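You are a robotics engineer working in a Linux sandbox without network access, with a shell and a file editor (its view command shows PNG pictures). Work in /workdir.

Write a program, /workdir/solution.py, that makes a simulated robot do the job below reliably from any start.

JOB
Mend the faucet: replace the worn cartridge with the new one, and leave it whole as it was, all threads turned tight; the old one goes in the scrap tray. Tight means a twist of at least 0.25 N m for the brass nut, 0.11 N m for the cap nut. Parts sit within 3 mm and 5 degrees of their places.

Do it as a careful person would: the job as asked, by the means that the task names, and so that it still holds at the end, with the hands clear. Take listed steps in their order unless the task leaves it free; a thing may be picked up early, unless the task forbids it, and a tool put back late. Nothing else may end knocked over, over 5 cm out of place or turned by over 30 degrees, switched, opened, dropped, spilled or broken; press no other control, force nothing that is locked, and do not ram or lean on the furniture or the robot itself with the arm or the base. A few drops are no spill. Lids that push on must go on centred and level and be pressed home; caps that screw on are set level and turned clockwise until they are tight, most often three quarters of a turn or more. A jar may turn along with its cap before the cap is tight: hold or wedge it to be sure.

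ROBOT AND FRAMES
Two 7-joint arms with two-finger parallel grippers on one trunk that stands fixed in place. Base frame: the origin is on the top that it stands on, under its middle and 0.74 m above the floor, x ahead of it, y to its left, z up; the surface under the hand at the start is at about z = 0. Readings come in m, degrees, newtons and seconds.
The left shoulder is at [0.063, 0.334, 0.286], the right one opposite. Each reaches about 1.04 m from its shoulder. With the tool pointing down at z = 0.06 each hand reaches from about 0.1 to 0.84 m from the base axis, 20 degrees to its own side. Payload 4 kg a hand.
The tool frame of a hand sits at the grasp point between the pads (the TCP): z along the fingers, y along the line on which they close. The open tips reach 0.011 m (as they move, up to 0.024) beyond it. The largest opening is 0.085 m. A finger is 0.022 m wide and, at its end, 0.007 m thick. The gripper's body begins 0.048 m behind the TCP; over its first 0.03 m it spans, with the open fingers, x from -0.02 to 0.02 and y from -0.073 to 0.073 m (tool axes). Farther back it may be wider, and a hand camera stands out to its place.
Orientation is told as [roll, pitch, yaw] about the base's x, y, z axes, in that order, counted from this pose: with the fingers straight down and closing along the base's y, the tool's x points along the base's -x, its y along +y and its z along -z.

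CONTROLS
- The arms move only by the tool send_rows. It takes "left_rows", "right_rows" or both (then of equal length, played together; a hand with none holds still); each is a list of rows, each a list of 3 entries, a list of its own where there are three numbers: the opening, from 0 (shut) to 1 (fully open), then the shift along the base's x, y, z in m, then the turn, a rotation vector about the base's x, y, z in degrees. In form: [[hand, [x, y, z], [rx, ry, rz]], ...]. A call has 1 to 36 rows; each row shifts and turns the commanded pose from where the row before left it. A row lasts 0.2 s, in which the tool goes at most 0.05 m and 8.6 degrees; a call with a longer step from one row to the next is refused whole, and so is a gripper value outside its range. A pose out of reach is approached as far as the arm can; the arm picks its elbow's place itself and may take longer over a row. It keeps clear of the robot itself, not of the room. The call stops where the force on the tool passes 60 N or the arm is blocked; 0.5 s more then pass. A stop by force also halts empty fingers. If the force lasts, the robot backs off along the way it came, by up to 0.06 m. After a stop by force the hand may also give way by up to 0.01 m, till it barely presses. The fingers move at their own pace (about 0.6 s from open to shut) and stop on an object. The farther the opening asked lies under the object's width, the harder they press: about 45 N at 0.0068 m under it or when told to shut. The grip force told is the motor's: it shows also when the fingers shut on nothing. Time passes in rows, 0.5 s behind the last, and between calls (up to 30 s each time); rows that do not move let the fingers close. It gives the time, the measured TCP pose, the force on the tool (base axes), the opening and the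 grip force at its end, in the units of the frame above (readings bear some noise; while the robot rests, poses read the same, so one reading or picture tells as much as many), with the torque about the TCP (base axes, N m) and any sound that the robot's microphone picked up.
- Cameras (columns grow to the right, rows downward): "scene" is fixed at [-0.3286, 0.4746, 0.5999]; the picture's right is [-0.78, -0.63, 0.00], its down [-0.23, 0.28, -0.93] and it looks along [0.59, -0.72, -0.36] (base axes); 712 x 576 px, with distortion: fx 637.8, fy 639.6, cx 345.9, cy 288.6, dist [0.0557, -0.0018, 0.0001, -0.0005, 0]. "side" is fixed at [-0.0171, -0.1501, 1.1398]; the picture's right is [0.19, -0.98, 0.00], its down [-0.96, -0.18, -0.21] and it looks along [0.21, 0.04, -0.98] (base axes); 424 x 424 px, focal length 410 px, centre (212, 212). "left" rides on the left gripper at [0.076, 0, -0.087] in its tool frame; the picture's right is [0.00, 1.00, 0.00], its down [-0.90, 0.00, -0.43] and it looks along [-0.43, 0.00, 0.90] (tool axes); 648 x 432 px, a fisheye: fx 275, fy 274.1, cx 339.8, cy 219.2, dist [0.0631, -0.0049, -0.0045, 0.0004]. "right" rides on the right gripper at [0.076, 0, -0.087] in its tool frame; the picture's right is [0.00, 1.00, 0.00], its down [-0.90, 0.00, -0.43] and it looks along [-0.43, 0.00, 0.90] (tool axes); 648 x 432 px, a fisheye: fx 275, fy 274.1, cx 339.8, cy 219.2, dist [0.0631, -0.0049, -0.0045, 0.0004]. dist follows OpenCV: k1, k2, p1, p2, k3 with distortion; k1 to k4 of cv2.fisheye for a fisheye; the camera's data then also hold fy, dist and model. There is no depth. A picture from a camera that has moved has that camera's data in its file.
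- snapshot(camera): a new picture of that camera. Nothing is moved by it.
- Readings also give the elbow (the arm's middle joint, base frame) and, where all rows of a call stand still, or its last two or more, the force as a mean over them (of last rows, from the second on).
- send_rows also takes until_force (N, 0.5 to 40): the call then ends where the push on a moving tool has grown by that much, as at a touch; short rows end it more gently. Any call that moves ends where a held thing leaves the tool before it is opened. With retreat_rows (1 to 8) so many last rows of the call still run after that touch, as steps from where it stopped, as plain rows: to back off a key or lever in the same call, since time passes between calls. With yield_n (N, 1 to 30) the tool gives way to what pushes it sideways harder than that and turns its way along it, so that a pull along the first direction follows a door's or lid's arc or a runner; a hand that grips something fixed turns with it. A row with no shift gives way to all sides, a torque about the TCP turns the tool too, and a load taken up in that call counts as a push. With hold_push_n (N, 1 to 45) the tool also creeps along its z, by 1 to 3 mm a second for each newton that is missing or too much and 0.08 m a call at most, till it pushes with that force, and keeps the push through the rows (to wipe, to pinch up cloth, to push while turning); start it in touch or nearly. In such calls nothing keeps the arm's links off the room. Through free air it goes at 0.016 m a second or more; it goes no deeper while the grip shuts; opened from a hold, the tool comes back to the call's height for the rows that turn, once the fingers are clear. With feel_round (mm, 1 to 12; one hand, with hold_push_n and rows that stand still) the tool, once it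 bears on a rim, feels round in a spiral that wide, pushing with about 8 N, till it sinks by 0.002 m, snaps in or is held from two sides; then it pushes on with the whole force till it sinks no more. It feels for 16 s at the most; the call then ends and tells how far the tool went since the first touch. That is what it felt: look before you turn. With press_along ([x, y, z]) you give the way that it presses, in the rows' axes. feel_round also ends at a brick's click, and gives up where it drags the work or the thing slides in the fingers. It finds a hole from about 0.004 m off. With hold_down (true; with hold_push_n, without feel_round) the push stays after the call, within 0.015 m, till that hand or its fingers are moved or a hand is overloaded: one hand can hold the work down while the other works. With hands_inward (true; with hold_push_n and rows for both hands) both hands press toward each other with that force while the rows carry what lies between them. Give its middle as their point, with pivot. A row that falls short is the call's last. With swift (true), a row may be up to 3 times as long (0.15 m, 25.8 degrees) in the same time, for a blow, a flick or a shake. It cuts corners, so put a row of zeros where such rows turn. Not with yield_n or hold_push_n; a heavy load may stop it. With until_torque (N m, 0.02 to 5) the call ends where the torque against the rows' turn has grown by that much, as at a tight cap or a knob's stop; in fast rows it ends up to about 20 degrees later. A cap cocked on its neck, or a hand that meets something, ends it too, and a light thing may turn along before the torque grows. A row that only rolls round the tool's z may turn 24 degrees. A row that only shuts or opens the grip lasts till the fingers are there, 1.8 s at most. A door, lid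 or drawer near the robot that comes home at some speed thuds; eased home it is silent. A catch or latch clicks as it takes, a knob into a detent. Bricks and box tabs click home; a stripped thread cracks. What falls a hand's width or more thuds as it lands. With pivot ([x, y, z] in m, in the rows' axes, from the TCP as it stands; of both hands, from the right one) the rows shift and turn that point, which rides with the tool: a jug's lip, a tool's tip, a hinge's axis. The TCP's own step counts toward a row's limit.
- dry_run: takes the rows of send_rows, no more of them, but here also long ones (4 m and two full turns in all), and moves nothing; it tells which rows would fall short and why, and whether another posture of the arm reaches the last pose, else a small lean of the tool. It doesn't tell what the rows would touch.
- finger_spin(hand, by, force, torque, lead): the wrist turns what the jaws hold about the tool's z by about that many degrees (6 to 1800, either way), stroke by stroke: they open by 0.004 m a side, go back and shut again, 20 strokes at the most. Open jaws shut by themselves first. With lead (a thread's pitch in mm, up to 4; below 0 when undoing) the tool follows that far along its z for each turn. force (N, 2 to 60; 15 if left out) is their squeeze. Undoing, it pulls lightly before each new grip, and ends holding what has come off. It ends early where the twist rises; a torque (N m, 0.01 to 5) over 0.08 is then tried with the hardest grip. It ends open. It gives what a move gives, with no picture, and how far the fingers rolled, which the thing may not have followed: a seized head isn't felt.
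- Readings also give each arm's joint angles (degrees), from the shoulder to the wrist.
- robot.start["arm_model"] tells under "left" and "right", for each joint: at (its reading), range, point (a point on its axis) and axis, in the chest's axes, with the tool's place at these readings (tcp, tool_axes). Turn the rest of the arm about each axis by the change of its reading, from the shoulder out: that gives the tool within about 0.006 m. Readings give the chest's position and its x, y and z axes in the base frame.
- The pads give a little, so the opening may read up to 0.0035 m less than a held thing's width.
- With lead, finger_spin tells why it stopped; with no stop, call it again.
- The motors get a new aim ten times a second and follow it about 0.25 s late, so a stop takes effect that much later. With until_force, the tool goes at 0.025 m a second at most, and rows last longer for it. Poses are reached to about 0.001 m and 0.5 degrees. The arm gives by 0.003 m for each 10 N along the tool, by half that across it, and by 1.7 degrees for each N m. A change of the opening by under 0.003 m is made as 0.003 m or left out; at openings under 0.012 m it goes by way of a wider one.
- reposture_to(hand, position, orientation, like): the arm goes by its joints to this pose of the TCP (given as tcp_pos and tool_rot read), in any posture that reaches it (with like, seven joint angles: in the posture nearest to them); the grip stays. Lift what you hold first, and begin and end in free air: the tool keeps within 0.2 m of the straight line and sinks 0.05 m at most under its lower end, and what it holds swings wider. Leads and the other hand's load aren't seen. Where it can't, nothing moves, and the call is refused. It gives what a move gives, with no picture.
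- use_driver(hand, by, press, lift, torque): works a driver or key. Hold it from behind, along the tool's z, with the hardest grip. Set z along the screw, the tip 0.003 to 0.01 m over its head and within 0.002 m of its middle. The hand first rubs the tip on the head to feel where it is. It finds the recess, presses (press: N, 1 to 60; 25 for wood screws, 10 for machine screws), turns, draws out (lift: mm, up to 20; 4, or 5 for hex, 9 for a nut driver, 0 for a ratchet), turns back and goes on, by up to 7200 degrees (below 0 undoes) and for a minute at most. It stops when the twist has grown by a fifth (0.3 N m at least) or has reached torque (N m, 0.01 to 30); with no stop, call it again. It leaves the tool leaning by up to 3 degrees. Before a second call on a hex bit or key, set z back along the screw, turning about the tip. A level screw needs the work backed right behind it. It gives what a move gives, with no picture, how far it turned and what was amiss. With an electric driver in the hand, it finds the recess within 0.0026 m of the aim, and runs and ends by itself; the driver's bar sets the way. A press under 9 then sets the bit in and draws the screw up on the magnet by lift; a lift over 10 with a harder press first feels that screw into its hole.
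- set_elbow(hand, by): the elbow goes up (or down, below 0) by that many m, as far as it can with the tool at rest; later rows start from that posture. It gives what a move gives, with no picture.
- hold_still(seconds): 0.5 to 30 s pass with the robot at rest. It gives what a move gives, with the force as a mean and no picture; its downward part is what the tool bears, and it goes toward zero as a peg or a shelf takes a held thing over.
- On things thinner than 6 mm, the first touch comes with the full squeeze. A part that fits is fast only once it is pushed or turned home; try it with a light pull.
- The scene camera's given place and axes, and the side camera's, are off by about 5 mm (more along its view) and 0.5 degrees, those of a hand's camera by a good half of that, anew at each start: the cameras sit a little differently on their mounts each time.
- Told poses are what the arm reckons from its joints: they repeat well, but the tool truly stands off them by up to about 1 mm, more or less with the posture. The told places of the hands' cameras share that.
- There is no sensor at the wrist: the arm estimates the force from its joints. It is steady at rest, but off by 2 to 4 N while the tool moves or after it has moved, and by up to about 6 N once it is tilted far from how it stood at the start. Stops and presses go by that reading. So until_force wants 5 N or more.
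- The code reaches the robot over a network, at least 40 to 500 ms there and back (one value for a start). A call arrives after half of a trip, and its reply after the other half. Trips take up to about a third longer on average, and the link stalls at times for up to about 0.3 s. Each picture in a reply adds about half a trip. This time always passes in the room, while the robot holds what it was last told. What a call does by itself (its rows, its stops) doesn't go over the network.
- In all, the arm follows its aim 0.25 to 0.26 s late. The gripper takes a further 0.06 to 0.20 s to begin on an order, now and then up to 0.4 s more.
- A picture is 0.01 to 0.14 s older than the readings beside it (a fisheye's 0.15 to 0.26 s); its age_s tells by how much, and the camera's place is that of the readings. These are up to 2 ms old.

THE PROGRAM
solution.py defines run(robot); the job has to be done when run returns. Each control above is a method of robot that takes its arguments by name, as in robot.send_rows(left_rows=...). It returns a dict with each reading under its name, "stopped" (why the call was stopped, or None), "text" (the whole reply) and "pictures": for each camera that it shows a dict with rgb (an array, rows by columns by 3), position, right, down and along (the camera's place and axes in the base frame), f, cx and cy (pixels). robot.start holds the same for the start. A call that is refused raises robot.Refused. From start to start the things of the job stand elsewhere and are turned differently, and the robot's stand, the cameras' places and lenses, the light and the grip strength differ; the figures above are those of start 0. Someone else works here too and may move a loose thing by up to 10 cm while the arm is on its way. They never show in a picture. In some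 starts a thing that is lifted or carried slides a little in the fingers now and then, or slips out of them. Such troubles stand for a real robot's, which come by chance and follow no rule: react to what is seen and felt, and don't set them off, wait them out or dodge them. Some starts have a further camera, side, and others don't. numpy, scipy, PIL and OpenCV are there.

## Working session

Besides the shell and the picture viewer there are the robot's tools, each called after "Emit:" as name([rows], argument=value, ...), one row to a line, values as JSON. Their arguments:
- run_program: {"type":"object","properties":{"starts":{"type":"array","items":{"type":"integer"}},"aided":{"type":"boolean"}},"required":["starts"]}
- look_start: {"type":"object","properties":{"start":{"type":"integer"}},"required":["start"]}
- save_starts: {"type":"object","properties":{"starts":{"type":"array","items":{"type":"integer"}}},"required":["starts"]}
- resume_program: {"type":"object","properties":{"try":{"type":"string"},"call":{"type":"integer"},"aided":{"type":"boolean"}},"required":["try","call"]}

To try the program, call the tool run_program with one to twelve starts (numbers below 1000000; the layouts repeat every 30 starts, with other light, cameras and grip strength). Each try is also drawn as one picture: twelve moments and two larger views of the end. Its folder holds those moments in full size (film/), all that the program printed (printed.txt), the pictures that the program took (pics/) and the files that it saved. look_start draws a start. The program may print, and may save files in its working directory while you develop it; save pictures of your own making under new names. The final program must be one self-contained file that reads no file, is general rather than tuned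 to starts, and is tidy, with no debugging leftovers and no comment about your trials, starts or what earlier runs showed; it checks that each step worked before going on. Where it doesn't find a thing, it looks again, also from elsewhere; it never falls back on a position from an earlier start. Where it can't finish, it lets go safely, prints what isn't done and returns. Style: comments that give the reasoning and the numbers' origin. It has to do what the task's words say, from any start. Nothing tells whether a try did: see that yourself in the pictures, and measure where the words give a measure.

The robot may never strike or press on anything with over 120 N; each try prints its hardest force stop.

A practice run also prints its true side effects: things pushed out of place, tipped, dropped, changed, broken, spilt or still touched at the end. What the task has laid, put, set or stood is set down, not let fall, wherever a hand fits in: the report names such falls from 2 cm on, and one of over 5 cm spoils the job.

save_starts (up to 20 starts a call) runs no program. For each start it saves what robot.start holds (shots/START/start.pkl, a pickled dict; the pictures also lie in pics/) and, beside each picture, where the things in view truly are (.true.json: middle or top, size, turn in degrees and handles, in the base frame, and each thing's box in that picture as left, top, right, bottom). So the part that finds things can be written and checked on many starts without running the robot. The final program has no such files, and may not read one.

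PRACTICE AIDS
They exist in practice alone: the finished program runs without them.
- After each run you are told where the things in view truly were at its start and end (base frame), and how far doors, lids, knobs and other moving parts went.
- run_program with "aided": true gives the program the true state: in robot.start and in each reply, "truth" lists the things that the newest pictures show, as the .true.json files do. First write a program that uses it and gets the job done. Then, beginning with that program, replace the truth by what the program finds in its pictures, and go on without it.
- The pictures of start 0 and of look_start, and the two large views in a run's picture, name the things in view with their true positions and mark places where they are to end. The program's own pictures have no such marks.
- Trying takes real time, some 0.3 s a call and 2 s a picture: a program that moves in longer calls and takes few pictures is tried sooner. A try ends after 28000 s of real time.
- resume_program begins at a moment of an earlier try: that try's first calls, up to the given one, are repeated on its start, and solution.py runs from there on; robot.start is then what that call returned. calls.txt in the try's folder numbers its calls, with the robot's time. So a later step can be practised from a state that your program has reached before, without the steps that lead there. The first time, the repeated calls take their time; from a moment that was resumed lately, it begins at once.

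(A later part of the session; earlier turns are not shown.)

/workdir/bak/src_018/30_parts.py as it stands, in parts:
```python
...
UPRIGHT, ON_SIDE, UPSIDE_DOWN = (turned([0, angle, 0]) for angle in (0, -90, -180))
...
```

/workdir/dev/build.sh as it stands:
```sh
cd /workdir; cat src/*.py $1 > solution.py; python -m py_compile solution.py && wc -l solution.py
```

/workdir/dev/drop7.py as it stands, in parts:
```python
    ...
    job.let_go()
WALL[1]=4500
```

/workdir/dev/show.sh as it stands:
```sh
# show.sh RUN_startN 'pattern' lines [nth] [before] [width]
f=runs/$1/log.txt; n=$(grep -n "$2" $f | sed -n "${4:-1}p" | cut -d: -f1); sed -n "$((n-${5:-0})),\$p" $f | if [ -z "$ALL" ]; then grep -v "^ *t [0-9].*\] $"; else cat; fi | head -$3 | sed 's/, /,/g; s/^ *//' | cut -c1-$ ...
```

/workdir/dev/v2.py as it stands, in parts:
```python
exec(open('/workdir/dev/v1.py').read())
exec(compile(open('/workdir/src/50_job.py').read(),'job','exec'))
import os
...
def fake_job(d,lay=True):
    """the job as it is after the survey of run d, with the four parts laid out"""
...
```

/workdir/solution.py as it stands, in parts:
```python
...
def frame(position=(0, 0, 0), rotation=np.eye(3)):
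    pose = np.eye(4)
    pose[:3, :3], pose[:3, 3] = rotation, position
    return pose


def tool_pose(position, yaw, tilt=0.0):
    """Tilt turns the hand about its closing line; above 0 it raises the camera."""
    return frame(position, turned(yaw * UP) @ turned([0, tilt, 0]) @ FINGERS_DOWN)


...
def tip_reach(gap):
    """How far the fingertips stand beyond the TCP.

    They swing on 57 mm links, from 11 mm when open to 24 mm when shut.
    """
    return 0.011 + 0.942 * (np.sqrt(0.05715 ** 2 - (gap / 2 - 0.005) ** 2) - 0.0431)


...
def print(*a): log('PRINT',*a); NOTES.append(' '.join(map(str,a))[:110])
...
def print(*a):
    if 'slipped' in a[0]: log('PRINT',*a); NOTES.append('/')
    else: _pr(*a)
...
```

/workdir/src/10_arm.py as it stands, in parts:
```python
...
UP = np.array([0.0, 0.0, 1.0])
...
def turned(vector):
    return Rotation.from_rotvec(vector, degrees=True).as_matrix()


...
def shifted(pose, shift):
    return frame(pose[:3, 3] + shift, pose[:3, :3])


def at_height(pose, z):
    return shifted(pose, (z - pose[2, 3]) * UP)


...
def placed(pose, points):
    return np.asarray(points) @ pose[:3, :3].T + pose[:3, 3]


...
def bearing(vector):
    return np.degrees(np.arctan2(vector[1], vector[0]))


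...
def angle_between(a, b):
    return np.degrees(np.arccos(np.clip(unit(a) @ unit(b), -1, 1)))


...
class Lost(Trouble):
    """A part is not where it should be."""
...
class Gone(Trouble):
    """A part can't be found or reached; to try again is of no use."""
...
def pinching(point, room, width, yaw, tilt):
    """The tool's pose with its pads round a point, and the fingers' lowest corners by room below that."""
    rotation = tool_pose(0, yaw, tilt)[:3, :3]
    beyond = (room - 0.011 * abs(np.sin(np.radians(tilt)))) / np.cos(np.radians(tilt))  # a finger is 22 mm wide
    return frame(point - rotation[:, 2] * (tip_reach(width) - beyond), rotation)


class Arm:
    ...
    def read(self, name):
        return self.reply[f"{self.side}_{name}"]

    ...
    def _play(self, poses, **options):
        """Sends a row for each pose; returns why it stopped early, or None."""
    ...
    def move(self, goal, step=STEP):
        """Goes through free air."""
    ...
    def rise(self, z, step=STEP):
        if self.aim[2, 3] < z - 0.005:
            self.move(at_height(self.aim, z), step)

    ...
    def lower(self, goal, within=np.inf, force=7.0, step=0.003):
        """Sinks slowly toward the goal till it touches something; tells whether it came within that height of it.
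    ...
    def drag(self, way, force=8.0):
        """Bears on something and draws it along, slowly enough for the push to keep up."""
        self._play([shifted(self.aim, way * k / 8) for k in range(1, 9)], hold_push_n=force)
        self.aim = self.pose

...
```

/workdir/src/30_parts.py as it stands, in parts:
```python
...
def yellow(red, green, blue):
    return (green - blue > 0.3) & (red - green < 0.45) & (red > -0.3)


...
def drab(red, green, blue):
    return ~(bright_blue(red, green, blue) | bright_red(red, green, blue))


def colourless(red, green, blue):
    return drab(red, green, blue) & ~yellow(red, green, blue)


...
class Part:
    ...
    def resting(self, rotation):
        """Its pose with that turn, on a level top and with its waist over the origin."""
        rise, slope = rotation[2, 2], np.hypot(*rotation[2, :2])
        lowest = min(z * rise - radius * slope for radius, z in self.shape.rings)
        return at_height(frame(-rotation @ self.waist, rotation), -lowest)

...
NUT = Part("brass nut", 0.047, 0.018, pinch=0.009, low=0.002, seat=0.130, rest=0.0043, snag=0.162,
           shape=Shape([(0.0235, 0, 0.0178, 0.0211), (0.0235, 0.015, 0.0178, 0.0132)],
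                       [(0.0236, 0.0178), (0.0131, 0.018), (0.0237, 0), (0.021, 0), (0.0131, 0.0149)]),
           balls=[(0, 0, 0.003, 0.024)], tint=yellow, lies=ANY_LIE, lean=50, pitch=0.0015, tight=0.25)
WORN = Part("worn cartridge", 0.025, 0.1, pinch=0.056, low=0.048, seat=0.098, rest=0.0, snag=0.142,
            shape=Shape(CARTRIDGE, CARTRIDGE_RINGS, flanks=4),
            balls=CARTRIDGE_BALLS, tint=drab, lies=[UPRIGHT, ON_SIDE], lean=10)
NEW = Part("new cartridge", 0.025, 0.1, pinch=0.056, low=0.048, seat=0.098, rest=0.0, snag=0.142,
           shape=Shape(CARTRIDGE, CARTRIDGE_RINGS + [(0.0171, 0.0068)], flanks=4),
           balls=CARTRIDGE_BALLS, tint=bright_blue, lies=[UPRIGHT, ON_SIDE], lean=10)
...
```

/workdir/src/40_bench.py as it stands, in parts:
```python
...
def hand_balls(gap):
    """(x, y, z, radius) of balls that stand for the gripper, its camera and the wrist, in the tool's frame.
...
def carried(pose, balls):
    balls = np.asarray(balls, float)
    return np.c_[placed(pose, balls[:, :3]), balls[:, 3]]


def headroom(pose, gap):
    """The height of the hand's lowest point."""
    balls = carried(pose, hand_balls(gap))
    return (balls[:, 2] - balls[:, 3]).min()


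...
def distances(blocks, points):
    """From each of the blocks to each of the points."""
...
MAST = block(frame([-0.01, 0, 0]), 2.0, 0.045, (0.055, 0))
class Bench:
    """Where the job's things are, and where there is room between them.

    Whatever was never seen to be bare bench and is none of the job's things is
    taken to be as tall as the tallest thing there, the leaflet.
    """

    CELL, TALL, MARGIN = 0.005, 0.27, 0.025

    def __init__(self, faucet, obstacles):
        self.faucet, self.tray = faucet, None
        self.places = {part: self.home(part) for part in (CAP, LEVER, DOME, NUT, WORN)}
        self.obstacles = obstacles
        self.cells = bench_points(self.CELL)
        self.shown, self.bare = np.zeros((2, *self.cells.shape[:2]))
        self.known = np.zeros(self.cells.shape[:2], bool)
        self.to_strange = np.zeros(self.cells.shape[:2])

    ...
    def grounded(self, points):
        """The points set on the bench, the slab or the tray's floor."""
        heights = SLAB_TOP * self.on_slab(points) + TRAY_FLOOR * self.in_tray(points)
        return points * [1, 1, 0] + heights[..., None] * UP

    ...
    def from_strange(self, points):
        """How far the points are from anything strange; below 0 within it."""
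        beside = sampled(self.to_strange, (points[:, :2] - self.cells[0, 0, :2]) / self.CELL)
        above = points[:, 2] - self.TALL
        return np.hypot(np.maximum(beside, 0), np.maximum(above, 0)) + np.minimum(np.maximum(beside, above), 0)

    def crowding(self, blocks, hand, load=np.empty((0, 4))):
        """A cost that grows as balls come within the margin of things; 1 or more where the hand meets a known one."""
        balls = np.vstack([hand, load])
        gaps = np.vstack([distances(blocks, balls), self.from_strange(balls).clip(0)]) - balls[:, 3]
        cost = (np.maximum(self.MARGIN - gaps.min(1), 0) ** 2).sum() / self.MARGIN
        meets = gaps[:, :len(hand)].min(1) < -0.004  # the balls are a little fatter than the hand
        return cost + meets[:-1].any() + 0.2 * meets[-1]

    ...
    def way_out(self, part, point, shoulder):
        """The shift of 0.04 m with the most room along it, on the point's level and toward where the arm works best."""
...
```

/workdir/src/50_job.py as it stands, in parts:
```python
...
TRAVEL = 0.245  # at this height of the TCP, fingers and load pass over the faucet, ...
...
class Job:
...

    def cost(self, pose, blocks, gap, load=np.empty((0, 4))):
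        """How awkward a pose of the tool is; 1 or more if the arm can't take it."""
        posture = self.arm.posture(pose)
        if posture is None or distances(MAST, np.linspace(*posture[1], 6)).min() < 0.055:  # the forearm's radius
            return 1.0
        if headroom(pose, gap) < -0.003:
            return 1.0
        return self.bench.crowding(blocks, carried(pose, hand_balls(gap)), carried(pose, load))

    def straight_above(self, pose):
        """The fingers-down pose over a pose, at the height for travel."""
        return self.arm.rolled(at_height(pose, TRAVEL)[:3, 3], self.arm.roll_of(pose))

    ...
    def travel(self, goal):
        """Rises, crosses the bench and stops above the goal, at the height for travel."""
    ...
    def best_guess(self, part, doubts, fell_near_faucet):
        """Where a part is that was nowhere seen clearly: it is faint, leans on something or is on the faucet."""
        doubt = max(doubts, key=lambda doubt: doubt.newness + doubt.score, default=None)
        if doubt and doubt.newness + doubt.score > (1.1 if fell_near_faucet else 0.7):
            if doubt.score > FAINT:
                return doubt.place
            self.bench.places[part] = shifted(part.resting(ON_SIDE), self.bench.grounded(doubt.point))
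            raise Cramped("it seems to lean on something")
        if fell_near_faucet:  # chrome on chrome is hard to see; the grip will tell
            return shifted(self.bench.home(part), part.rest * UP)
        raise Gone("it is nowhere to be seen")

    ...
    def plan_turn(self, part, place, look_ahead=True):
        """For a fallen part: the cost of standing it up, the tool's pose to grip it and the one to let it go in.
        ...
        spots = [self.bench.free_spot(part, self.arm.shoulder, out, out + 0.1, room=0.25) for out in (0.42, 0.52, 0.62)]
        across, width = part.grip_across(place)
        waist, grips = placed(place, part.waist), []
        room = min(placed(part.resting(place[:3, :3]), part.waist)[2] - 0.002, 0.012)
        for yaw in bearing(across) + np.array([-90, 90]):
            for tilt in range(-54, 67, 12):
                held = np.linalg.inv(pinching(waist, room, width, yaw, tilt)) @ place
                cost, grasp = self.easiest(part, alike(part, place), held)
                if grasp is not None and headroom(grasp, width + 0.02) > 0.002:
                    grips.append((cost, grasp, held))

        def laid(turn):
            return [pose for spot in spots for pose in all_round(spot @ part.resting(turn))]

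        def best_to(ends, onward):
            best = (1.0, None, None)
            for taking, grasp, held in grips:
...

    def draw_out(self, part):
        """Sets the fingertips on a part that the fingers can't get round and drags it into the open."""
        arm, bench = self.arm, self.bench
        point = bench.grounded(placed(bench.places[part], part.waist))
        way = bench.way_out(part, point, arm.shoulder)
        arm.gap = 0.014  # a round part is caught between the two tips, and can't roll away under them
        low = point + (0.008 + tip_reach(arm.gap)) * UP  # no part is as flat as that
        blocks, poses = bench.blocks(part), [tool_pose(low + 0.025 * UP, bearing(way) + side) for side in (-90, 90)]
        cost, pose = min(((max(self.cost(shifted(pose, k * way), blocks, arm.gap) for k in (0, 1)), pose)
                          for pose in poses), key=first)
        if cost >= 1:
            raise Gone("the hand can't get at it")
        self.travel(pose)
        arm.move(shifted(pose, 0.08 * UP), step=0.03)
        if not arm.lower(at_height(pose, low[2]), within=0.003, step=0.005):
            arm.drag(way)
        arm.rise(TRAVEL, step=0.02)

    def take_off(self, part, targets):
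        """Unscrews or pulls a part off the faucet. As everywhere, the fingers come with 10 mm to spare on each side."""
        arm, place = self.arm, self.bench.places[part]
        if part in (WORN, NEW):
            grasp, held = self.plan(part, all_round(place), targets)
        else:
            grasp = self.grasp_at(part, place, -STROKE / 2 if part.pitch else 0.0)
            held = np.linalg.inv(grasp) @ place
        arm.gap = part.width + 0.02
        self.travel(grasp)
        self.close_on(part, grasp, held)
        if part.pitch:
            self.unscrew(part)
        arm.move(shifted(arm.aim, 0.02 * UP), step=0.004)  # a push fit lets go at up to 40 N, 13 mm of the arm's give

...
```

```bash
cd /workdir && python - <<'EOF'
def sub(path, old, new):
    s=open(path).read(); assert s.count(old)==1,(path,old[:60],s.count(old)); open(path,'w').write(s.replace(old,new))
def between(path,a,b,new):
    s=open(path).read(); i,j=s.index(a),s.index(b); assert i<j; open(path,'w').write(s[:i]+new+s[j:])
P,A,B,J='src/30_parts.py','src/10_arm.py','src/40_bench.py','src/50_job.py'
sub(P,'''    return (green - blue > 0.3) & (red - green < 0.45) & (red > -0.3)
''','''    return (green - blue > np.maximum(0.3, 0.15 - red / 2)) & (red - green < 0.45)  # brass in shade is a deeper yellow
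''')
sub(P,'''    return drab(red, green, blue) & ~yellow(red, green, blue)
''','''    return drab(red, green, blue) & ~(yellow(red, green, blue) & (red > -0.3))  # chrome may mirror dark wood
''')
sub(A,'''for k in range(1, 9)], hold_push_n=force)''','''for k in range(1, 9)], hold_push_n=force, press_along=(-UP).tolist())''')
sub(A,'''        self._play([shifted(self.aim, way * k / 8) for k in range(1, 9)], hold_push_n=force, press_along=(-UP).tolist())
''','''        poses = [shifted(self.aim, way * k / 8) for k in range(1, 9)]
        self._play(poses, hold_push_n=force, press_along=(-UP).tolist())
''')
sub(B,'''    CELL, TALL, MARGIN = 0.005, 0.27, 0.025
''','''    CELL, TALL, MARGIN = 0.005, 0.27, 0.025
    RISK = 0.2  # the cost of meeting something strange, which may be lower than that or not there at all
''')
sub(B,'''        return cost + meets[:-1].any() + 0.2 * meets[-1]''','''        return cost + meets[:-1].any() + self.RISK * meets[-1]''')
between(J,'    def cost(self, pose','    def straight_above','''    def cost(self, pose, blocks, gap, load=np.empty((0, 4))):
        """How awkward a pose of the tool is; 1 or more if the arm can't take it."""
        bench, posture = self.bench, self.arm.posture(pose)
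        if posture is None or headroom(pose, gap) < -0.003:
            return 1.0
        forearm = np.linspace(*posture[1], 6)  # 0.1 m thick
        if distances(MAST, forearm).min() < 0.055:
            return 1.0
        risk = bench.RISK * (bench.from_strange(forearm).min() < 0.045)
        return risk + bench.crowding(blocks, carried(pose, hand_balls(gap)), carried(pose, load))

''')
sub(J,'''                if grasp is not None and headroom(grasp, width + 0.02) > 0.002:''','''                if cost < Bench.RISK and headroom(grasp, width + 0.02) > 0.002:''')
between(J,'    def draw_out(','    def take_off(','''    def draw_out(self, part):
        """Sets the fingertips on a part that the fingers can't get round and drags it into the open."""
        arm, bench = self.arm, self.bench
        point = bench.grounded(placed(bench.places[part], part.waist))
        way, blocks = bench.way_out(part, point, arm.shoulder), bench.blocks(part)
        arm.gap = 0.014

        def option(yaw, tilt):  # with one tip behind the other, a round part can't roll away under them
            pose = pinching(point + 0.033 * UP, 0, arm.gap, bearing(way) + yaw, tilt)
            cost = max(self.cost(each, blocks, arm.gap) for each in (at_height(pose, TRAVEL), pose, shifted(pose, way)))
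            return cost + 0.01 * abs(np.cos(np.radians(yaw))) + 0.0003 * abs(tilt), pose

        cost, pose = min((option(yaw, tilt) for yaw in range(0, 360, 15) for tilt in range(-32, 33, 8)), key=first)
        if cost >= 1:
            raise Gone("the hand can't get at it")
        self.travel(pose)
        arm.move(shifted(pose, 0.08 * UP), step=0.03)
        if not arm.lower(shifted(pose, -0.025 * UP), within=0.003, step=0.005):  # no part is under 14 mm high
            arm.drag(way)
        arm.rise(TRAVEL, step=0.02)

''')
EOF
sh dev/build.sh; python dev/unused.py; awk 'length>120' solution.py
cat > dev/t_do.py <<'EOF'
exec(open('/workdir/dev/v2.py').read())
for d,part,xy in (('030_start11',NUT,(0.6086,-0.3201)),('030_start10',WORN,(0.225,-0.395)),('030_start3',NEW,(0.211,-0.332)),('029_start9',NUT,(0.44,0.14))):
    job=fake_job(d,False); b=job.bench
    b.places[part]=shifted(part.resting(UPSIDE_DOWN if part is NUT else turned(-134*UP)@ON_SIDE),b.grounded(np.array([*xy,0.])))
    def tv(pose): print(d,part.name,'tilt %.0f'%angle_between(pose[:3,2],-UP),'yaw %.0f'%bearing(pose[:3,0]),'cost %.3f'%job.cost(pose,b.blocks(part),0.014),'way',b.way_out(part,b.grounded(np.array([*xy,0.])),job.arm.shoulder)*1e3); raise Lost()
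    job.travel=tv; t0=time.time()
    try: job.draw_out(part)
    except Lost: pass
    except Gone: print(d,'gone')
    t1=time.time(); print('   plan_turn %.3f'%job.plan_turn(part,b.places[part])[0],'%.1f s, %.1f s'%(t1-t0,time.time()-t1))
EOF
python dev/t_do.py; timeout 400 python dev/t_new3.py 2>&1 | grep -A1 "^brass\|^dome\|^lever" | cut -c1-230
```

```text
1869 solution.py
unused run 1855
local bright_blue green
030_start11 brass nut tilt 32 yaw -150 cost 0.252 way [-40.   0.   0.]
   plan_turn 1.000 0.4 s, 0.5 s
030_start10 worn cartridge tilt 16 yaw -68 cost 0.009 way [36.96 15.31  0.  ]
   plan_turn 0.114 0.2 s, 0.2 s
030_start3 new cartridge tilt 24 yaw 45 cost 0.000 way [ 28.28 -28.28   0.  ]
   plan_turn 0.053 0.2 s, 0.3 s
029_start9 brass nut tilt 32 yaw -173 cost 0.252 way [-36.96 -15.31   0.  ]
   plan_turn 1.000 0.3 s, 0.5 s
lever 78 pos [0.   0.87 0.92 0.95 0.98] neg [0.06 0.11 0.17 0.51 0.92] dist [0.03 0.07 0.08]
   worst neg ['024_start8:19=0.92', '028_start6:60=0.83', '024_start19:19=0.78', '021_start19:87=0.72'] worst pos ['028_start6:60=0.00', '021_start19:87=0.77', '028_start121:72=0.80']
--
dome 65 pos [0.   0.   0.8  0.87 0.89] neg [0.22 0.37 0.69 0.81 0.93] dist [0.01 0.03 0.04]
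   worst neg ['024_start9:22=0.93', '024_start8:29=0.84', '028_start2:38=0.83', '028_start4:162=0.83'] worst pos ['021_start7:54=0.00', '021_start7:59=0.00', '024_start9:22=0.00']
--
brass nut 15 pos [0.66 0.72 0.78 0.82 0.87] neg [0. 0. 0. 0. 0.] dist [0.01 0.01 0.02]
   worst neg ['021_start7:77=0.00', '028_start121:57=0.00', '028_start5:21=0.00', '028_start6:28=0.00'] worst pos ['028_start9:32=0.66', '028_start9:72=0.71', '028_start9:16=0.75']
```

```bash
cd /workdir && python - <<'EOF'
def sub(path, old, new):
    s=open(path).read(); assert s.count(old)==1,(path,old[:60],s.count(old)); open(path,'w').write(s.replace(old,new))
J='src/50_job.py'
sub(J,'''        def option(yaw, tilt):  # with one tip behind the other, a round part can't roll away under them
            pose = pinching(point + 0.033 * UP, 0, arm.gap, bearing(way) + yaw, tilt)
            cost = max(self.cost(each, blocks, arm.gap) for each in (at_height(pose, TRAVEL), pose, shifted(pose, way)))
            return''','''        def option(yaw, tilt):
            """The fingers' lowest corners over the part; with one behind the other, it can't roll away under them."""
            corners = tool_pose(point + 0.033 * UP, bearing(way) + yaw, tilt)
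            pose = corners @ frame([0.011 * np.sign(tilt), 0, -tip_reach(arm.gap)])
            cost = max(self.cost(each, blocks, arm.gap) for each in (at_height(pose, TRAVEL), pose, shifted(pose, way)))
            return''')
sub(J,'''        if doubt and doubt.newness + doubt.score > (1.1 if fell_near_faucet else 0.7):
''','''        # A part has a newness of 0.6 to 1 and fits by 0.3 or more, however it leans.
        if doubt and doubt.newness + doubt.score > (1.1 if fell_near_faucet else 0.9):
''')
EOF
python dev/t_do.py; sh dev/build.sh; awk 'length>120' solution.py; sed -i 's/^WALL\[1\]=4500/WALL[1]=5200/' dev/drop7.py; sh dev/build.sh "dev/tail.py dev/drop7.py"; cp -r src bak/src_031
```

```text
030_start11 brass nut tilt 32 yaw 60 cost 0.288 way [-40.   0.   0.]
   plan_turn 1.000 0.3 s, 0.6 s
030_start10 worn cartridge tilt 16 yaw -68 cost 0.007 way [36.96 15.31  0.  ]
   plan_turn 0.114 0.2 s, 0.2 s
030_start3 new cartridge tilt 24 yaw 45 cost 0.000 way [ 28.28 -28.28   0.  ]
   plan_turn 0.053 0.2 s, 0.2 s
029_start9 brass nut tilt 32 yaw 157 cost 0.271 way [-36.96 -15.31   0.  ]
   plan_turn 1.000 0.2 s, 0.3 s
1872 solution.py
2013 solution.py
```

Emit:
run_program(starts=[3,7,10,11,12,13,17,19], aided=true)

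```text
start 3: the program ran to its end; ended at 1224 s after 462 calls; force stops 0; side effects: mf worn was dropped, not set down; picture: runs/031_start3/film.png
truly, at the start (base frame, m): new cartridge middle [0.166, -0.375, 0.05], turned 156.0 degrees; trim dome middle [0.225, -0.15, 0.145], turned -90.0 degrees; faucet lever middle [0.225, -0.112, 0.176], turned -90.0 degrees; cap nut middle [0.225, -0.15, 0.197], turned -90.0 degrees; scrap top [0.402, -0.3, 0.004], turned -86.0 degrees; leaflet middle [0.533, 0.112, 0.133], turned -101.0 degrees; supply hose carton middle [0.6, -0.42, 0.038], turned -85.0 degrees; scrap tray middle [0.402, -0.3, 0.016], turned -86.0 degrees
truly, at the end (base frame, m): new cartridge middle [0.225, -0.15, 0.148], turned 68.0 degrees; trim dome middle [0.225, -0.15, 0.145], turned -89.0 degrees; faucet lever middle [0.225, -0.113, 0.176], turned -90.0 degrees; cap nut middle [0.225, -0.15, 0.197], turned -26.0 degrees; worn cartridge middle [0.402, -0.296, 0.054], turned -176.0 degrees; scrap top [0.402, -0.301, 0.004], turned -86.0 degrees; scrap tray middle [0.402, -0.301, 0.016], turned -86.0 degrees; leaflet middle [0.533, 0.113, 0.133], turned -101.0 degrees
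t=1224 wall=3765 [wor d229 z245] | / | >90(90)z17 | T90 | worn cartridge: the fingers shut to 20 mm, not on it | D | >90(90)z17 | T90 | T0 | [new d179 z245] | / | >90(90)z17 | T90 | T0

start 7: the program ran to its end; ended at 1400 s after 649 calls; force stops 0; side effects: none; picture: runs/031_start7/film.png
truly, at the start (base frame, m): new cartridge middle [0.217, -0.103, 0.05], turned 168.0 degrees; trim dome middle [0.325, -0.1, 0.145], turned -90.0 degrees; faucet lever middle [0.325, -0.062, 0.176], turned -90.0 degrees; cap nut middle [0.325, -0.1, 0.197], turned -90.0 degrees; scrap top [0.319, -0.324, 0.004], turned -156.0 degrees; leaflet middle [0.62, 0.212, 0.133], turned -90.0 degrees; scrap tray middle [0.319, -0.324, 0.016], turned -156.0 degrees
truly, at the end (base frame, m): new cartridge middle [0.325, -0.1, 0.148], turned 153.0 degrees; trim dome middle [0.325, -0.1, 0.145], turned -84.0 degrees; faucet lever middle [0.326, -0.063, 0.176], turned -92.0 degrees; cap nut middle [0.325, -0.1, 0.197], turned -9.0 degrees; worn cartridge middle [0.318, -0.32, 0.054], turned -126.0 degrees; scrap top [0.319, -0.324, 0.004], turned -156.0 degrees; scrap tray middle [0.319, -0.324, 0.016], turned -156.0 degrees
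t=1400 wall=4269 [wor d0 z186] | / | >0(0)z121 | [dom d337 z162] | / | >0(0)z9 | [lev d204 z80] | / | >11(11)z17 | [cap d170 z135] | / | >90(90)z13 | cap nut: forced | D | cap nut: it seems to lean on something | D | >180(180)z9 | T90 | T0

start 10: the program ran to its end; ended at 715 s after 307 calls; force stops 0; side effects: none; picture: runs/031_start10/film.png
truly, at the start (base frame, m): new cartridge middle [0.052, -0.16, 0.05], turned 26.0 degrees; trim dome middle [0.225, -0.2, 0.145], turned -90.0 degrees; faucet lever middle [0.225, -0.162, 0.176], turned -90.0 degrees; cap nut middle [0.225, -0.2, 0.197], turned -90.0 degrees; scrap top [0.265, -0.392, 0.004], turned -36.0 degrees; leaflet middle [0.472, 0.064, 0.133], turned -72.0 degrees; scrap tray middle [0.265, -0.392, 0.016], turned -36.0 degrees
truly, at the end (base frame, m): new cartridge middle [0.225, -0.2, 0.148], turned -34.0 degrees; trim dome middle [0.225, -0.2, 0.145], turned -89.0 degrees; faucet lever middle [0.225, -0.162, 0.176], turned -90.0 degrees; cap nut middle [0.225, -0.2, 0.197], turned -28.0 degrees; worn cartridge middle [0.262, -0.392, 0.054], turned -160.0 degrees; scrap top [0.265, -0.392, 0.004], turned -36.0 degrees; scrap tray middle [0.265, -0.392, 0.016], turned -36.0 degrees; leaflet middle [0.472, 0.064, 0.133], turned -72.0 degrees
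t=715 wall=2447 [wor d195 z143] | / | >0(0)z26

start 11: the program ran to its end; ended at 799 s after 366 calls; force stops 0; side effects: none; picture: runs/031_start11/film.png
truly, at the start (base frame, m): new cartridge middle [0.413, -0.01, 0.05], turned -175.0 degrees; trim dome middle [0.325, 0.0, 0.145], turned -90.0 degrees; faucet lever middle [0.325, 0.038, 0.176], turned -90.0 degrees; cap nut middle [0.325, 0.0, 0.197], turned -90.0 degrees; scrap top [0.211, -0.197, 0.004], turned -108.0 degrees
truly, at the end (base frame, m): new cartridge middle [0.325, 0.0, 0.148], turned -161.0 degrees; trim dome middle [0.325, 0.0, 0.145], turned -94.0 degrees; faucet lever middle [0.327, 0.037, 0.176], turned -92.0 degrees; cap nut middle [0.325, 0.0, 0.197], turned -32.0 degrees; worn cartridge middle [0.214, -0.193, 0.054], turned -151.0 degrees; scrap top [0.211, -0.197, 0.004], turned -108.0 degrees; scrap tray middle [0.211, -0.197, 0.016], turned -108.0 degrees; leaflet middle [0.631, 0.176, 0.133], turned -90.0 degrees
t=799 wall=2725 [wor d112 z245] | / | >90(90)z17 | T90 | T0 | [bra d207 z245] | / | >0(0)z9

start 12: the program ran to its end; ended at 793 s after 365 calls; force stops 0; side effects: none; picture: runs/031_start12/film.png
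truly, at the start (base frame, m): new cartridge middle [0.207, 0.079, 0.05], turned -161.0 degrees; trim dome middle [0.325, 0.1, 0.145], turned -90.0 degrees; faucet lever middle [0.325, 0.138, 0.176], turned -90.0 degrees; cap nut middle [0.325, 0.1, 0.197], turned -90.0 degrees; scrap top [0.267, -0.193, 0.004], turned -96.0 degrees; scrap tray middle [0.267, -0.193, 0.016], turned -96.0 degrees
truly, at the end (base frame, m): new cartridge middle [0.325, 0.1, 0.148], turned -98.0 degrees; trim dome middle [0.325, 0.1, 0.145], turned -90.0 degrees; faucet lever middle [0.326, 0.137, 0.176], turned -92.0 degrees; cap nut middle [0.325, 0.1, 0.197], turned -21.0 degrees; worn cartridge middle [0.27, -0.189, 0.054], turned -119.0 degrees; scrap top [0.267, -0.193, 0.004], turned -96.0 degrees; scrap tray middle [0.267, -0.193, 0.016], turned -96.0 degrees
t=793 wall=2649 [new d121 z187] | / | >90(90)z17 | new cartridge: the hand can't stand it up as it lies | D | >90(90)z17 | T0 | [cap d169 z80] | / | >0(0)z6

start 13: the program ran to its end; ended at 691 s after 302 calls; force stops 0; side effects: none; picture: runs/031_start13/film.png
truly, at the start (base frame, m): new cartridge middle [0.21, -0.087, 0.05], turned 109.0 degrees; trim dome middle [0.275, 0.05, 0.145], turned -90.0 degrees; faucet lever middle [0.275, 0.088, 0.176], turned -90.0 degrees; cap nut middle [0.275, 0.05, 0.197], turned -90.0 degrees; scrap top [0.439, -0.119, 0.004], turned -70.0 degrees; leaflet middle [0.592, 0.222, 0.133], turned -104.0 degrees
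truly, at the end (base frame, m): new cartridge middle [0.275, 0.05, 0.148], turned 109.0 degrees; trim dome middle [0.275, 0.05, 0.145], turned -104.0 degrees; faucet lever middle [0.274, 0.087, 0.176], turned -89.0 degrees; cap nut middle [0.275, 0.05, 0.197], turned -27.0 degrees; worn cartridge middle [0.438, -0.114, 0.054], turned -117.0 degrees; scrap top [0.438, -0.117, 0.004], turned -69.0 degrees; scrap tray middle [0.438, -0.117, 0.016], turned -69.0 degrees; leaflet middle [0.592, 0.222, 0.133], turned -104.0 degrees
t=691 wall=2407 [lev d350 z245] | / | >11(11)z17

start 17: the program ran to its end; ended at 720 s after 289 calls; force stops 0; side effects: none; picture: runs/031_start17/film.png
truly, at the start (base frame, m): new cartridge middle [0.28, -0.317, 0.05], turned -168.0 degrees; trim dome middle [0.325, -0.1, 0.145], turned -90.0 degrees; faucet lever middle [0.325, -0.062, 0.176], turned -90.0 degrees; cap nut middle [0.325, -0.1, 0.197], turned -90.0 degrees; scrap top [0.5, -0.31, 0.004], turned -61.0 degrees; scrap tray middle [0.5, -0.31, 0.016], turned -61.0 degrees
truly, at the end (base frame, m): new cartridge middle [0.325, -0.1, 0.148], turned -124.0 degrees; trim dome middle [0.325, -0.1, 0.145], turned -90.0 degrees; faucet lever middle [0.325, -0.063, 0.176], turned -91.0 degrees; cap nut middle [0.325, -0.1, 0.197], turned -14.0 degrees; worn cartridge middle [0.498, -0.304, 0.054], turned -130.0 degrees; scrap top [0.5, -0.31, 0.004], turned -61.0 degrees; scrap tray middle [0.5, -0.31, 0.016], turned -61.0 degrees
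t=720 wall=2457 [bra d0 z191] | / | >0(0)z147

start 19: the program ran to its end; ended at 930 s after 433 calls; force stops 0; side effects: none; picture: runs/031_start19/film.png
truly, at the start (base frame, m): new cartridge middle [0.175, 0.028, 0.05], turned -162.0 degrees; trim dome middle [0.325, 0.1, 0.145], turned -90.0 degrees; faucet lever middle [0.325, 0.138, 0.176], turned -90.0 degrees; cap nut middle [0.325, 0.1, 0.197], turned -90.0 degrees; scrap top [0.473, -0.135, 0.004], turned -109.0 degrees; scrap tray middle [0.473, -0.135, 0.016], turned -109.0 degrees
truly, at the end (base frame, m): new cartridge middle [0.325, 0.1, 0.148], turned -177.0 degrees; trim dome middle [0.325, 0.1, 0.145], turned 37.0 degrees; faucet lever middle [0.325, 0.138, 0.176], turned -90.0 degrees; cap nut middle [0.325, 0.1, 0.197], turned -26.0 degrees; worn cartridge middle [0.473, -0.131, 0.054], turned -127.0 degrees; scrap top [0.474, -0.134, 0.004], turned -108.0 degrees; scrap tray middle [0.474, -0.134, 0.016], turned -108.0 degrees
t=930 wall=3101 [dom d366 z64] | / | dome: it seems to lean on something | D | >180(180)z23 | [wor d0 z190] | / | >0(0)z120 | T90 | T0
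```

```bash
cd /workdir; ALL=1 sh dev/show.sh 031_start3 'DROP worn' 110 1 0 170 | grep -v "^SHOT\|^missed" | sed 's/ e \[[^]]*\]//; s/ Tz [^ ]*//; s/ j \[[^]]*\]//'
```

```text
DROP worn cartridge [402.0,-296.0,245.0]
PRINT worn cartridge: it slipped out of the fingers
LET_GO
t 367.2 [402.3,-296.3,245.2] [0.0,-0.2,-105.1] F [1.3,-1.7,0.1] op 0.0536 g 0.1 
SEARCH worn cartridge
t 368.9 [402.3,-296.4,245.2] [0.0,-0.2,-105.1] F [1.3,-1.6,-0.1] op 0.0853 g 0.2 
t 372.2 [329.8,-149.3,329.9] [0.0,0.5,-179.8] F [1.6,-1.4,-0.5] op 0.0853 g 0.0 
t 373.6 [329.9,-149.5,329.8] [0.0,0.5,-179.7] F [1.5,-1.4,-0.4] op 0.0853 g 0.1 
newest worn cartridge 1.00 [420.0,-120.0,15.0] TRUE [0.419,-0.112] yaw 27.0 tilt 90 z [-0.003,0.038] (0.3s)
EXAMINE worn cartridge
t 378.4 [419.9,-90.0,330.1] [0.1,0.2,90.4] F [-0.3,-1.2,-0.6] op 0.0853 g 0.0 
t 379.8 [419.9,-90.0,330.0] [0.1,0.2,90.5] F [-0.3,-1.1,-0.7] op 0.0853 g 0.1 
t 382.3 [420.0,-89.7,360.1] [0.0,0.1,90.5] F [0.9,-0.7,-1.0] op 0.0853 g 0.0 
t 387.3 [405.1,-146.2,360.0] [0.0,0.1,-119.9] F [1.6,0.5,0.0] op 0.0853 g 0.0 
t 389.1 [404.8,-146.4,244.9] [-0.1,0.1,-119.9] F [1.0,-0.7,0.8] op 0.0853 g 0.1 
t 390.6 [404.8,-146.1,237.6] [0.0,0.1,-119.9] F [0.9,-2.0,1.9] op 0.0853 g 0.0 
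find_loose worn cartridge [441.2,-155.6,17.2] yaw -63.1 tilt 90.0 share 0.58 TRUE [0.419,-0.112] yaw 27.0 tilt 90 z [-0.003,0.038] views 2 lies 2 pts 529 (1.2s)
SCRAP worn cartridge
TAKE worn cartridge
TURN_OVER worn cartridge
plan_turn worn cartridge cost 0.185 tilts -6 -6 end [342.0,230.0,17.2] yaw 90.0 tilt 90.0 (2.5s)
t 396.5 [404.9,-146.2,244.9] [0.0,0.1,-119.9] F [1.6,-1.8,-1.5] op 0.0543 g 0.0 
t 398.5 [404.9,-145.7,360.2] [0.0,0.2,-119.9] F [1.0,-0.3,-1.1] op 0.0543 g 0.0 
t 402.8 [432.1,-137.0,360.0] [0.1,-6.0,116.7] F [-0.2,-1.2,0.8] op 0.0543 g 0.0 
t 404.6 [431.9,-137.7,244.9] [0.1,-6.0,116.8] F [1.5,-0.5,1.1] op 0.0543 g 0.0 
t 407.2 [432.1,-137.2,78.9] [0.1,-6.0,116.8] F [0.2,-0.9,1.9] op 0.0543 g 0.1 
CLOSE_ON worn cartridge
t 410.4 [432.2,-136.9,29.3] [0.1,-6.0,116.8] F [0.8,-2.3,3.0] op 0.0543 g 0.1 
t 412.0 [432.3,-136.7,29.7] [0.1,-6.0,116.8] F [0.9,-2.3,3.4] op 0.0343 g 37.5 
t 414.9 [432.0,-137.2,245.8] [0.1,-6.0,116.8] F [0.1,-0.7,-1.6] op 0.0343 g 37.5 
t 416.9 [432.1,-137.4,360.6] [0.1,-6.0,116.8] F [1.6,-0.7,-1.4] op 0.0343 g 38.4 
t 418.4 [431.8,-137.2,360.1] [-0.1,0.1,116.7] F [1.5,-2.4,-1.1] op 0.0343 g 38.4 
t 423.6 [341.7,209.5,359.9] [0.0,0.2,-90.0] F [1.2,-1.8,-0.7] op 0.0343 g 37.9 
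t 425.1 [342.0,208.7,360.4] [0.0,-3.1,-90.1] F [0.6,-0.4,-0.8] op 0.0343 g 37.5 
t 427.1 [342.1,208.1,244.5] [0.0,-5.8,-90.1] F [0.7,-1.7,-0.9] op 0.0343 g 37.9 
t 429.7 [341.9,209.1,68.6] [-0.1,-5.8,-90.1] F [0.0,-0.9,0.0] op 0.0343 g 38.1 
t 432.9 [342.0,209.2,29.8] [-0.1,-5.9,-90.1] F [-0.3,-1.3,0.4] op 0.0343 g 38.0 
t 434.3 [342.0,209.1,29.3] [-0.1,-5.9,-90.1] F [1.0,-1.6,-1.2] op 0.0551 g 0.1 
t 436.8 [342.2,214.6,78.7] [0.0,-5.9,-90.1] F [1.6,-1.3,-1.4] op 0.0549 g 0.1 
t 438.4 [342.0,214.8,120.6] [0.0,-5.8,-90.1] F [0.9,-0.9,-0.9] op 0.0551 g 0.1 
EXAMINE worn cartridge
t 440.6 [342.1,214.7,245.6] [0.0,-5.9,-90.1] F [-0.4,-1.8,0.1] op 0.0848 g 0.0 
t 445.7 [313.0,209.2,244.5] [0.3,0.1,122.3] F [0.5,-1.9,-0.1] op 0.0848 g 0.2 
t 447.5 [312.8,208.9,146.9] [0.1,0.2,122.4] F [0.6,-0.5,-0.1] op 0.0848 g 0.0 
t 450.4 [312.7,209.1,245.5] [0.0,0.2,122.4] F [0.9,-0.4,0.4] op 0.0848 g 0.1 
t 455.6 [330.9,154.0,245.0] [0.0,0.1,-87.5] F [0.9,-1.3,1.1] op 0.0848 g 0.0 
t 457.4 [330.7,153.6,147.0] [0.0,0.0,-87.6] F [0.4,-1.1,0.4] op 0.0848 g 0.0 
find_loose worn cartridge [342.0,231.1,17.2] yaw 90.2 tilt 90.0 share 0.64 TRUE [0.342,0.181] yaw -179.0 tilt 90 z [-0.003,0.038] views 2 lies 2 pts 1521 (1.2s)
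TURN_OVER worn cartridge
plan_turn worn cartridge cost 0.039 tilts 30 -50 end [403.8,-610.0,3.0] yaw -165.0 tilt 10.0 (0.2s)
t 461.6 [330.6,153.5,245.5] [0.0,0.1,-87.6] F [0.8,-0.2,-1.3] op 0.0549 g 0.0 
t 463.8 [342.1,201.4,245.3] [0.0,30.2,-89.9] F [1.6,-0.6,-0.1] op 0.0551 g 0.0 
t 466.2 [342.8,201.4,80.9] [-0.1,30.2,-90.0] F [0.8,0.0,-0.6] op 0.0549 g 0.1 
CLOSE_ON worn cartridge
t 469.7 [342.5,202.2,31.2] [-0.1,30.2,-89.9] F [1.1,-1.2,0.8] op 0.0549 g 0.1 
t 471.4 [342.6,202.2,31.4] [-0.1,30.2,-89.9] F [1.2,-1.1,0.9] op 0.02 g 0.0 
PRINT worn cartridge: the fingers shut to 20 mm,not on it
LET_GO
t 473.0 [342.6,202.2,31.4] [-0.1,30.2,-89.9] F [1.1,-1.1,0.8] op 0.04 g 0.1 
t 476.4 [342.1,201.3,245.8] [-0.1,30.1,-89.9] F [1.0,-0.5,-1.6] op 0.04 g 0.1 
DRAW_OUT worn cartridge [342.0,231.1,17.2] yaw 90.2 tilt 90.0 TRUE [0.375,0.104] yaw 34.0 tilt 90 z [-0.007,0.042]
way_out [0.0,40.0,0.0] (0.0s)
t 480.5 [342.0,209.4,245.5] [-0.2,0.1,-0.1] F [0.0,-1.2,0.0] op 0.014 g 0.0 
t 482.5 [342.3,209.1,137.7] [-0.2,0.1,-0.2] F [1.8,-2.1,0.8] op 0.014 g 0.0 
t 488.2 [342.5,208.8,32.0] [-0.2,0.2,-0.2] F [0.2,-1.4,1.2] op 0.014 g 0.0 
t 491.7 [342.1,209.4,244.5] [0.0,0.1,-0.2] F [1.1,-0.6,-1.7] op 0.014 g 0.2 
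DRAWN TRUE [0.375,0.104] yaw 34.0 tilt 90 z [-0.007,0.042]
SEARCH worn cartridge
t 494.3 [342.3,209.3,244.2] [0.0,0.1,-0.2] F [1.2,-0.7,-1.6] op 0.0853 g 0.0 
t 500.1 [329.8,119.6,330.3] [-0.1,0.2,180.0] F [1.1,-0.1,-0.7] op 0.0853 g 0.0 
t 501.6 [330.0,119.6,330.1] [-0.1,0.2,-180.0] F [1.1,-0.1,-0.8] op 0.0853 g 0.0 
newest worn cartridge 1.00 [365.0,120.0,15.0] TRUE [0.375,0.104] yaw 34.0 tilt 90 z [-0.007,0.042] (0.2s)
EXAMINE worn cartridge
t 505.1 [340.6,137.2,245.3] [0.1,0.0,145.9] F [-0.5,-1.0,0.2] op 0.0853 g 0.1 
t 506.5 [340.9,137.0,237.9] [0.2,0.0,145.9] F [0.5,-1.1,0.9] op 0.0853 g 0.1 
t 508.8 [340.8,137.1,245.4] [0.1,0.0,145.9] F [0.3,-1.0,-1.8] op 0.0853 g 0.0 
t 510.9 [340.8,136.6,360.4] [0.1,0.1,145.9] F [0.6,-0.8,0.1] op 0.0853 g 0.1 
t 517.3 [395.1,118.0,360.2] [0.4,0.0,-4.0] F [0.8,0.2,0.1] op 0.0853 g 0.0 
t 518.9 [395.3,118.4,283.7] [0.2,0.1,-4.1] F [0.1,-1.6,-0.5] op 0.0853 g 0.0 
t 520.4 [395.2,118.4,283.9] [0.2,0.1,-4.1] F [0.2,-1.7,-0.5] op 0.0853 g 0.0 
find_loose worn cartridge [347.2,145.5,17.2] yaw 123.5 tilt 90.0 share 0.60 TRUE [0.375,0.104] yaw 34.0 tilt 90 z [-0.007,0.042] views 2 lies 2 pts 818 (1.6s)
SCRAP worn cartridge
TAKE worn cartridge
TURN_OVER worn cartridge
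plan_turn worn cartridge cost 0.166 tilts -6 -6 end [342.0,230.0,17.2] yaw 91.7 tilt 90.0 (4.3s)
t 528.8 [395.1,117.6,360.1] [0.2,0.1,-4.1] F [0.0,-1.0,0.2] op 0.0551 g 0.0 
t 531.5 [358.2,128.4,359.9] [0.0,-5.9,-56.6] F [1.4,-1.6,0.5] op 0.0551 g 0.1 
t 533.4 [358.5,127.9,244.9] [0.0,-6.0,-56.5] F [1.5,-0.3,0.5] op 0.0551 g 0.1 
t 535.8 [358.9,128.0,79.8] [0.0,-5.9,-56.5] F [1.4,-0.4,0.1] op 0.0551 g 0.1 
CLOSE_ON worn cartridge
t 539.3 [359.0,128.2,29.0] [0.0,-5.9,-56.5] F [0.1,-0.9,1.4] op 0.0551 g 0.1 
t 540.9 [359.0,128.4,29.4] [0.0,-5.9,-56.5] F [0.3,-0.8,1.8] op 0.0341 g 37.3 
t 543.8 [358.3,128.5,245.7] [0.0,-5.9,-56.5] F [1.2,-0.5,-0.5] op 0.0341 g 37.6 
t 546.0 [342.1,209.7,245.1] [-0.1,-6.0,-89.6] F [1.2,-2.8,0.9] op 0.0341 g 37.6 
t 548.5 [342.2,209.4,69.7] [-0.1,-6.0,-90.1] F [0.5,-1.6,-0.3] op 0.0341 g 38.2 
t 552.0 [342.5,209.4,29.6] [-0.2,-6.0,-90.1] F [0.8,-1.6,1.6] op 0.0341 g 37.7 
t 553.4 [342.6,209.6,29.9] [-0.1,-6.0,-90.1] F [0.8,-1.4,2.2] op 0.0549 g 0.1 
t 555.9 [342.3,215.1,80.0] [-0.1,-6.0,-90.1] F [1.5,-0.7,-1.7] op 0.0549 g 0.0 
t 557.6 [342.0,215.1,120.5] [-0.1,-6.0,-90.1] F [1.4,-0.9,-1.1] op 0.0549 g 0.0 
```

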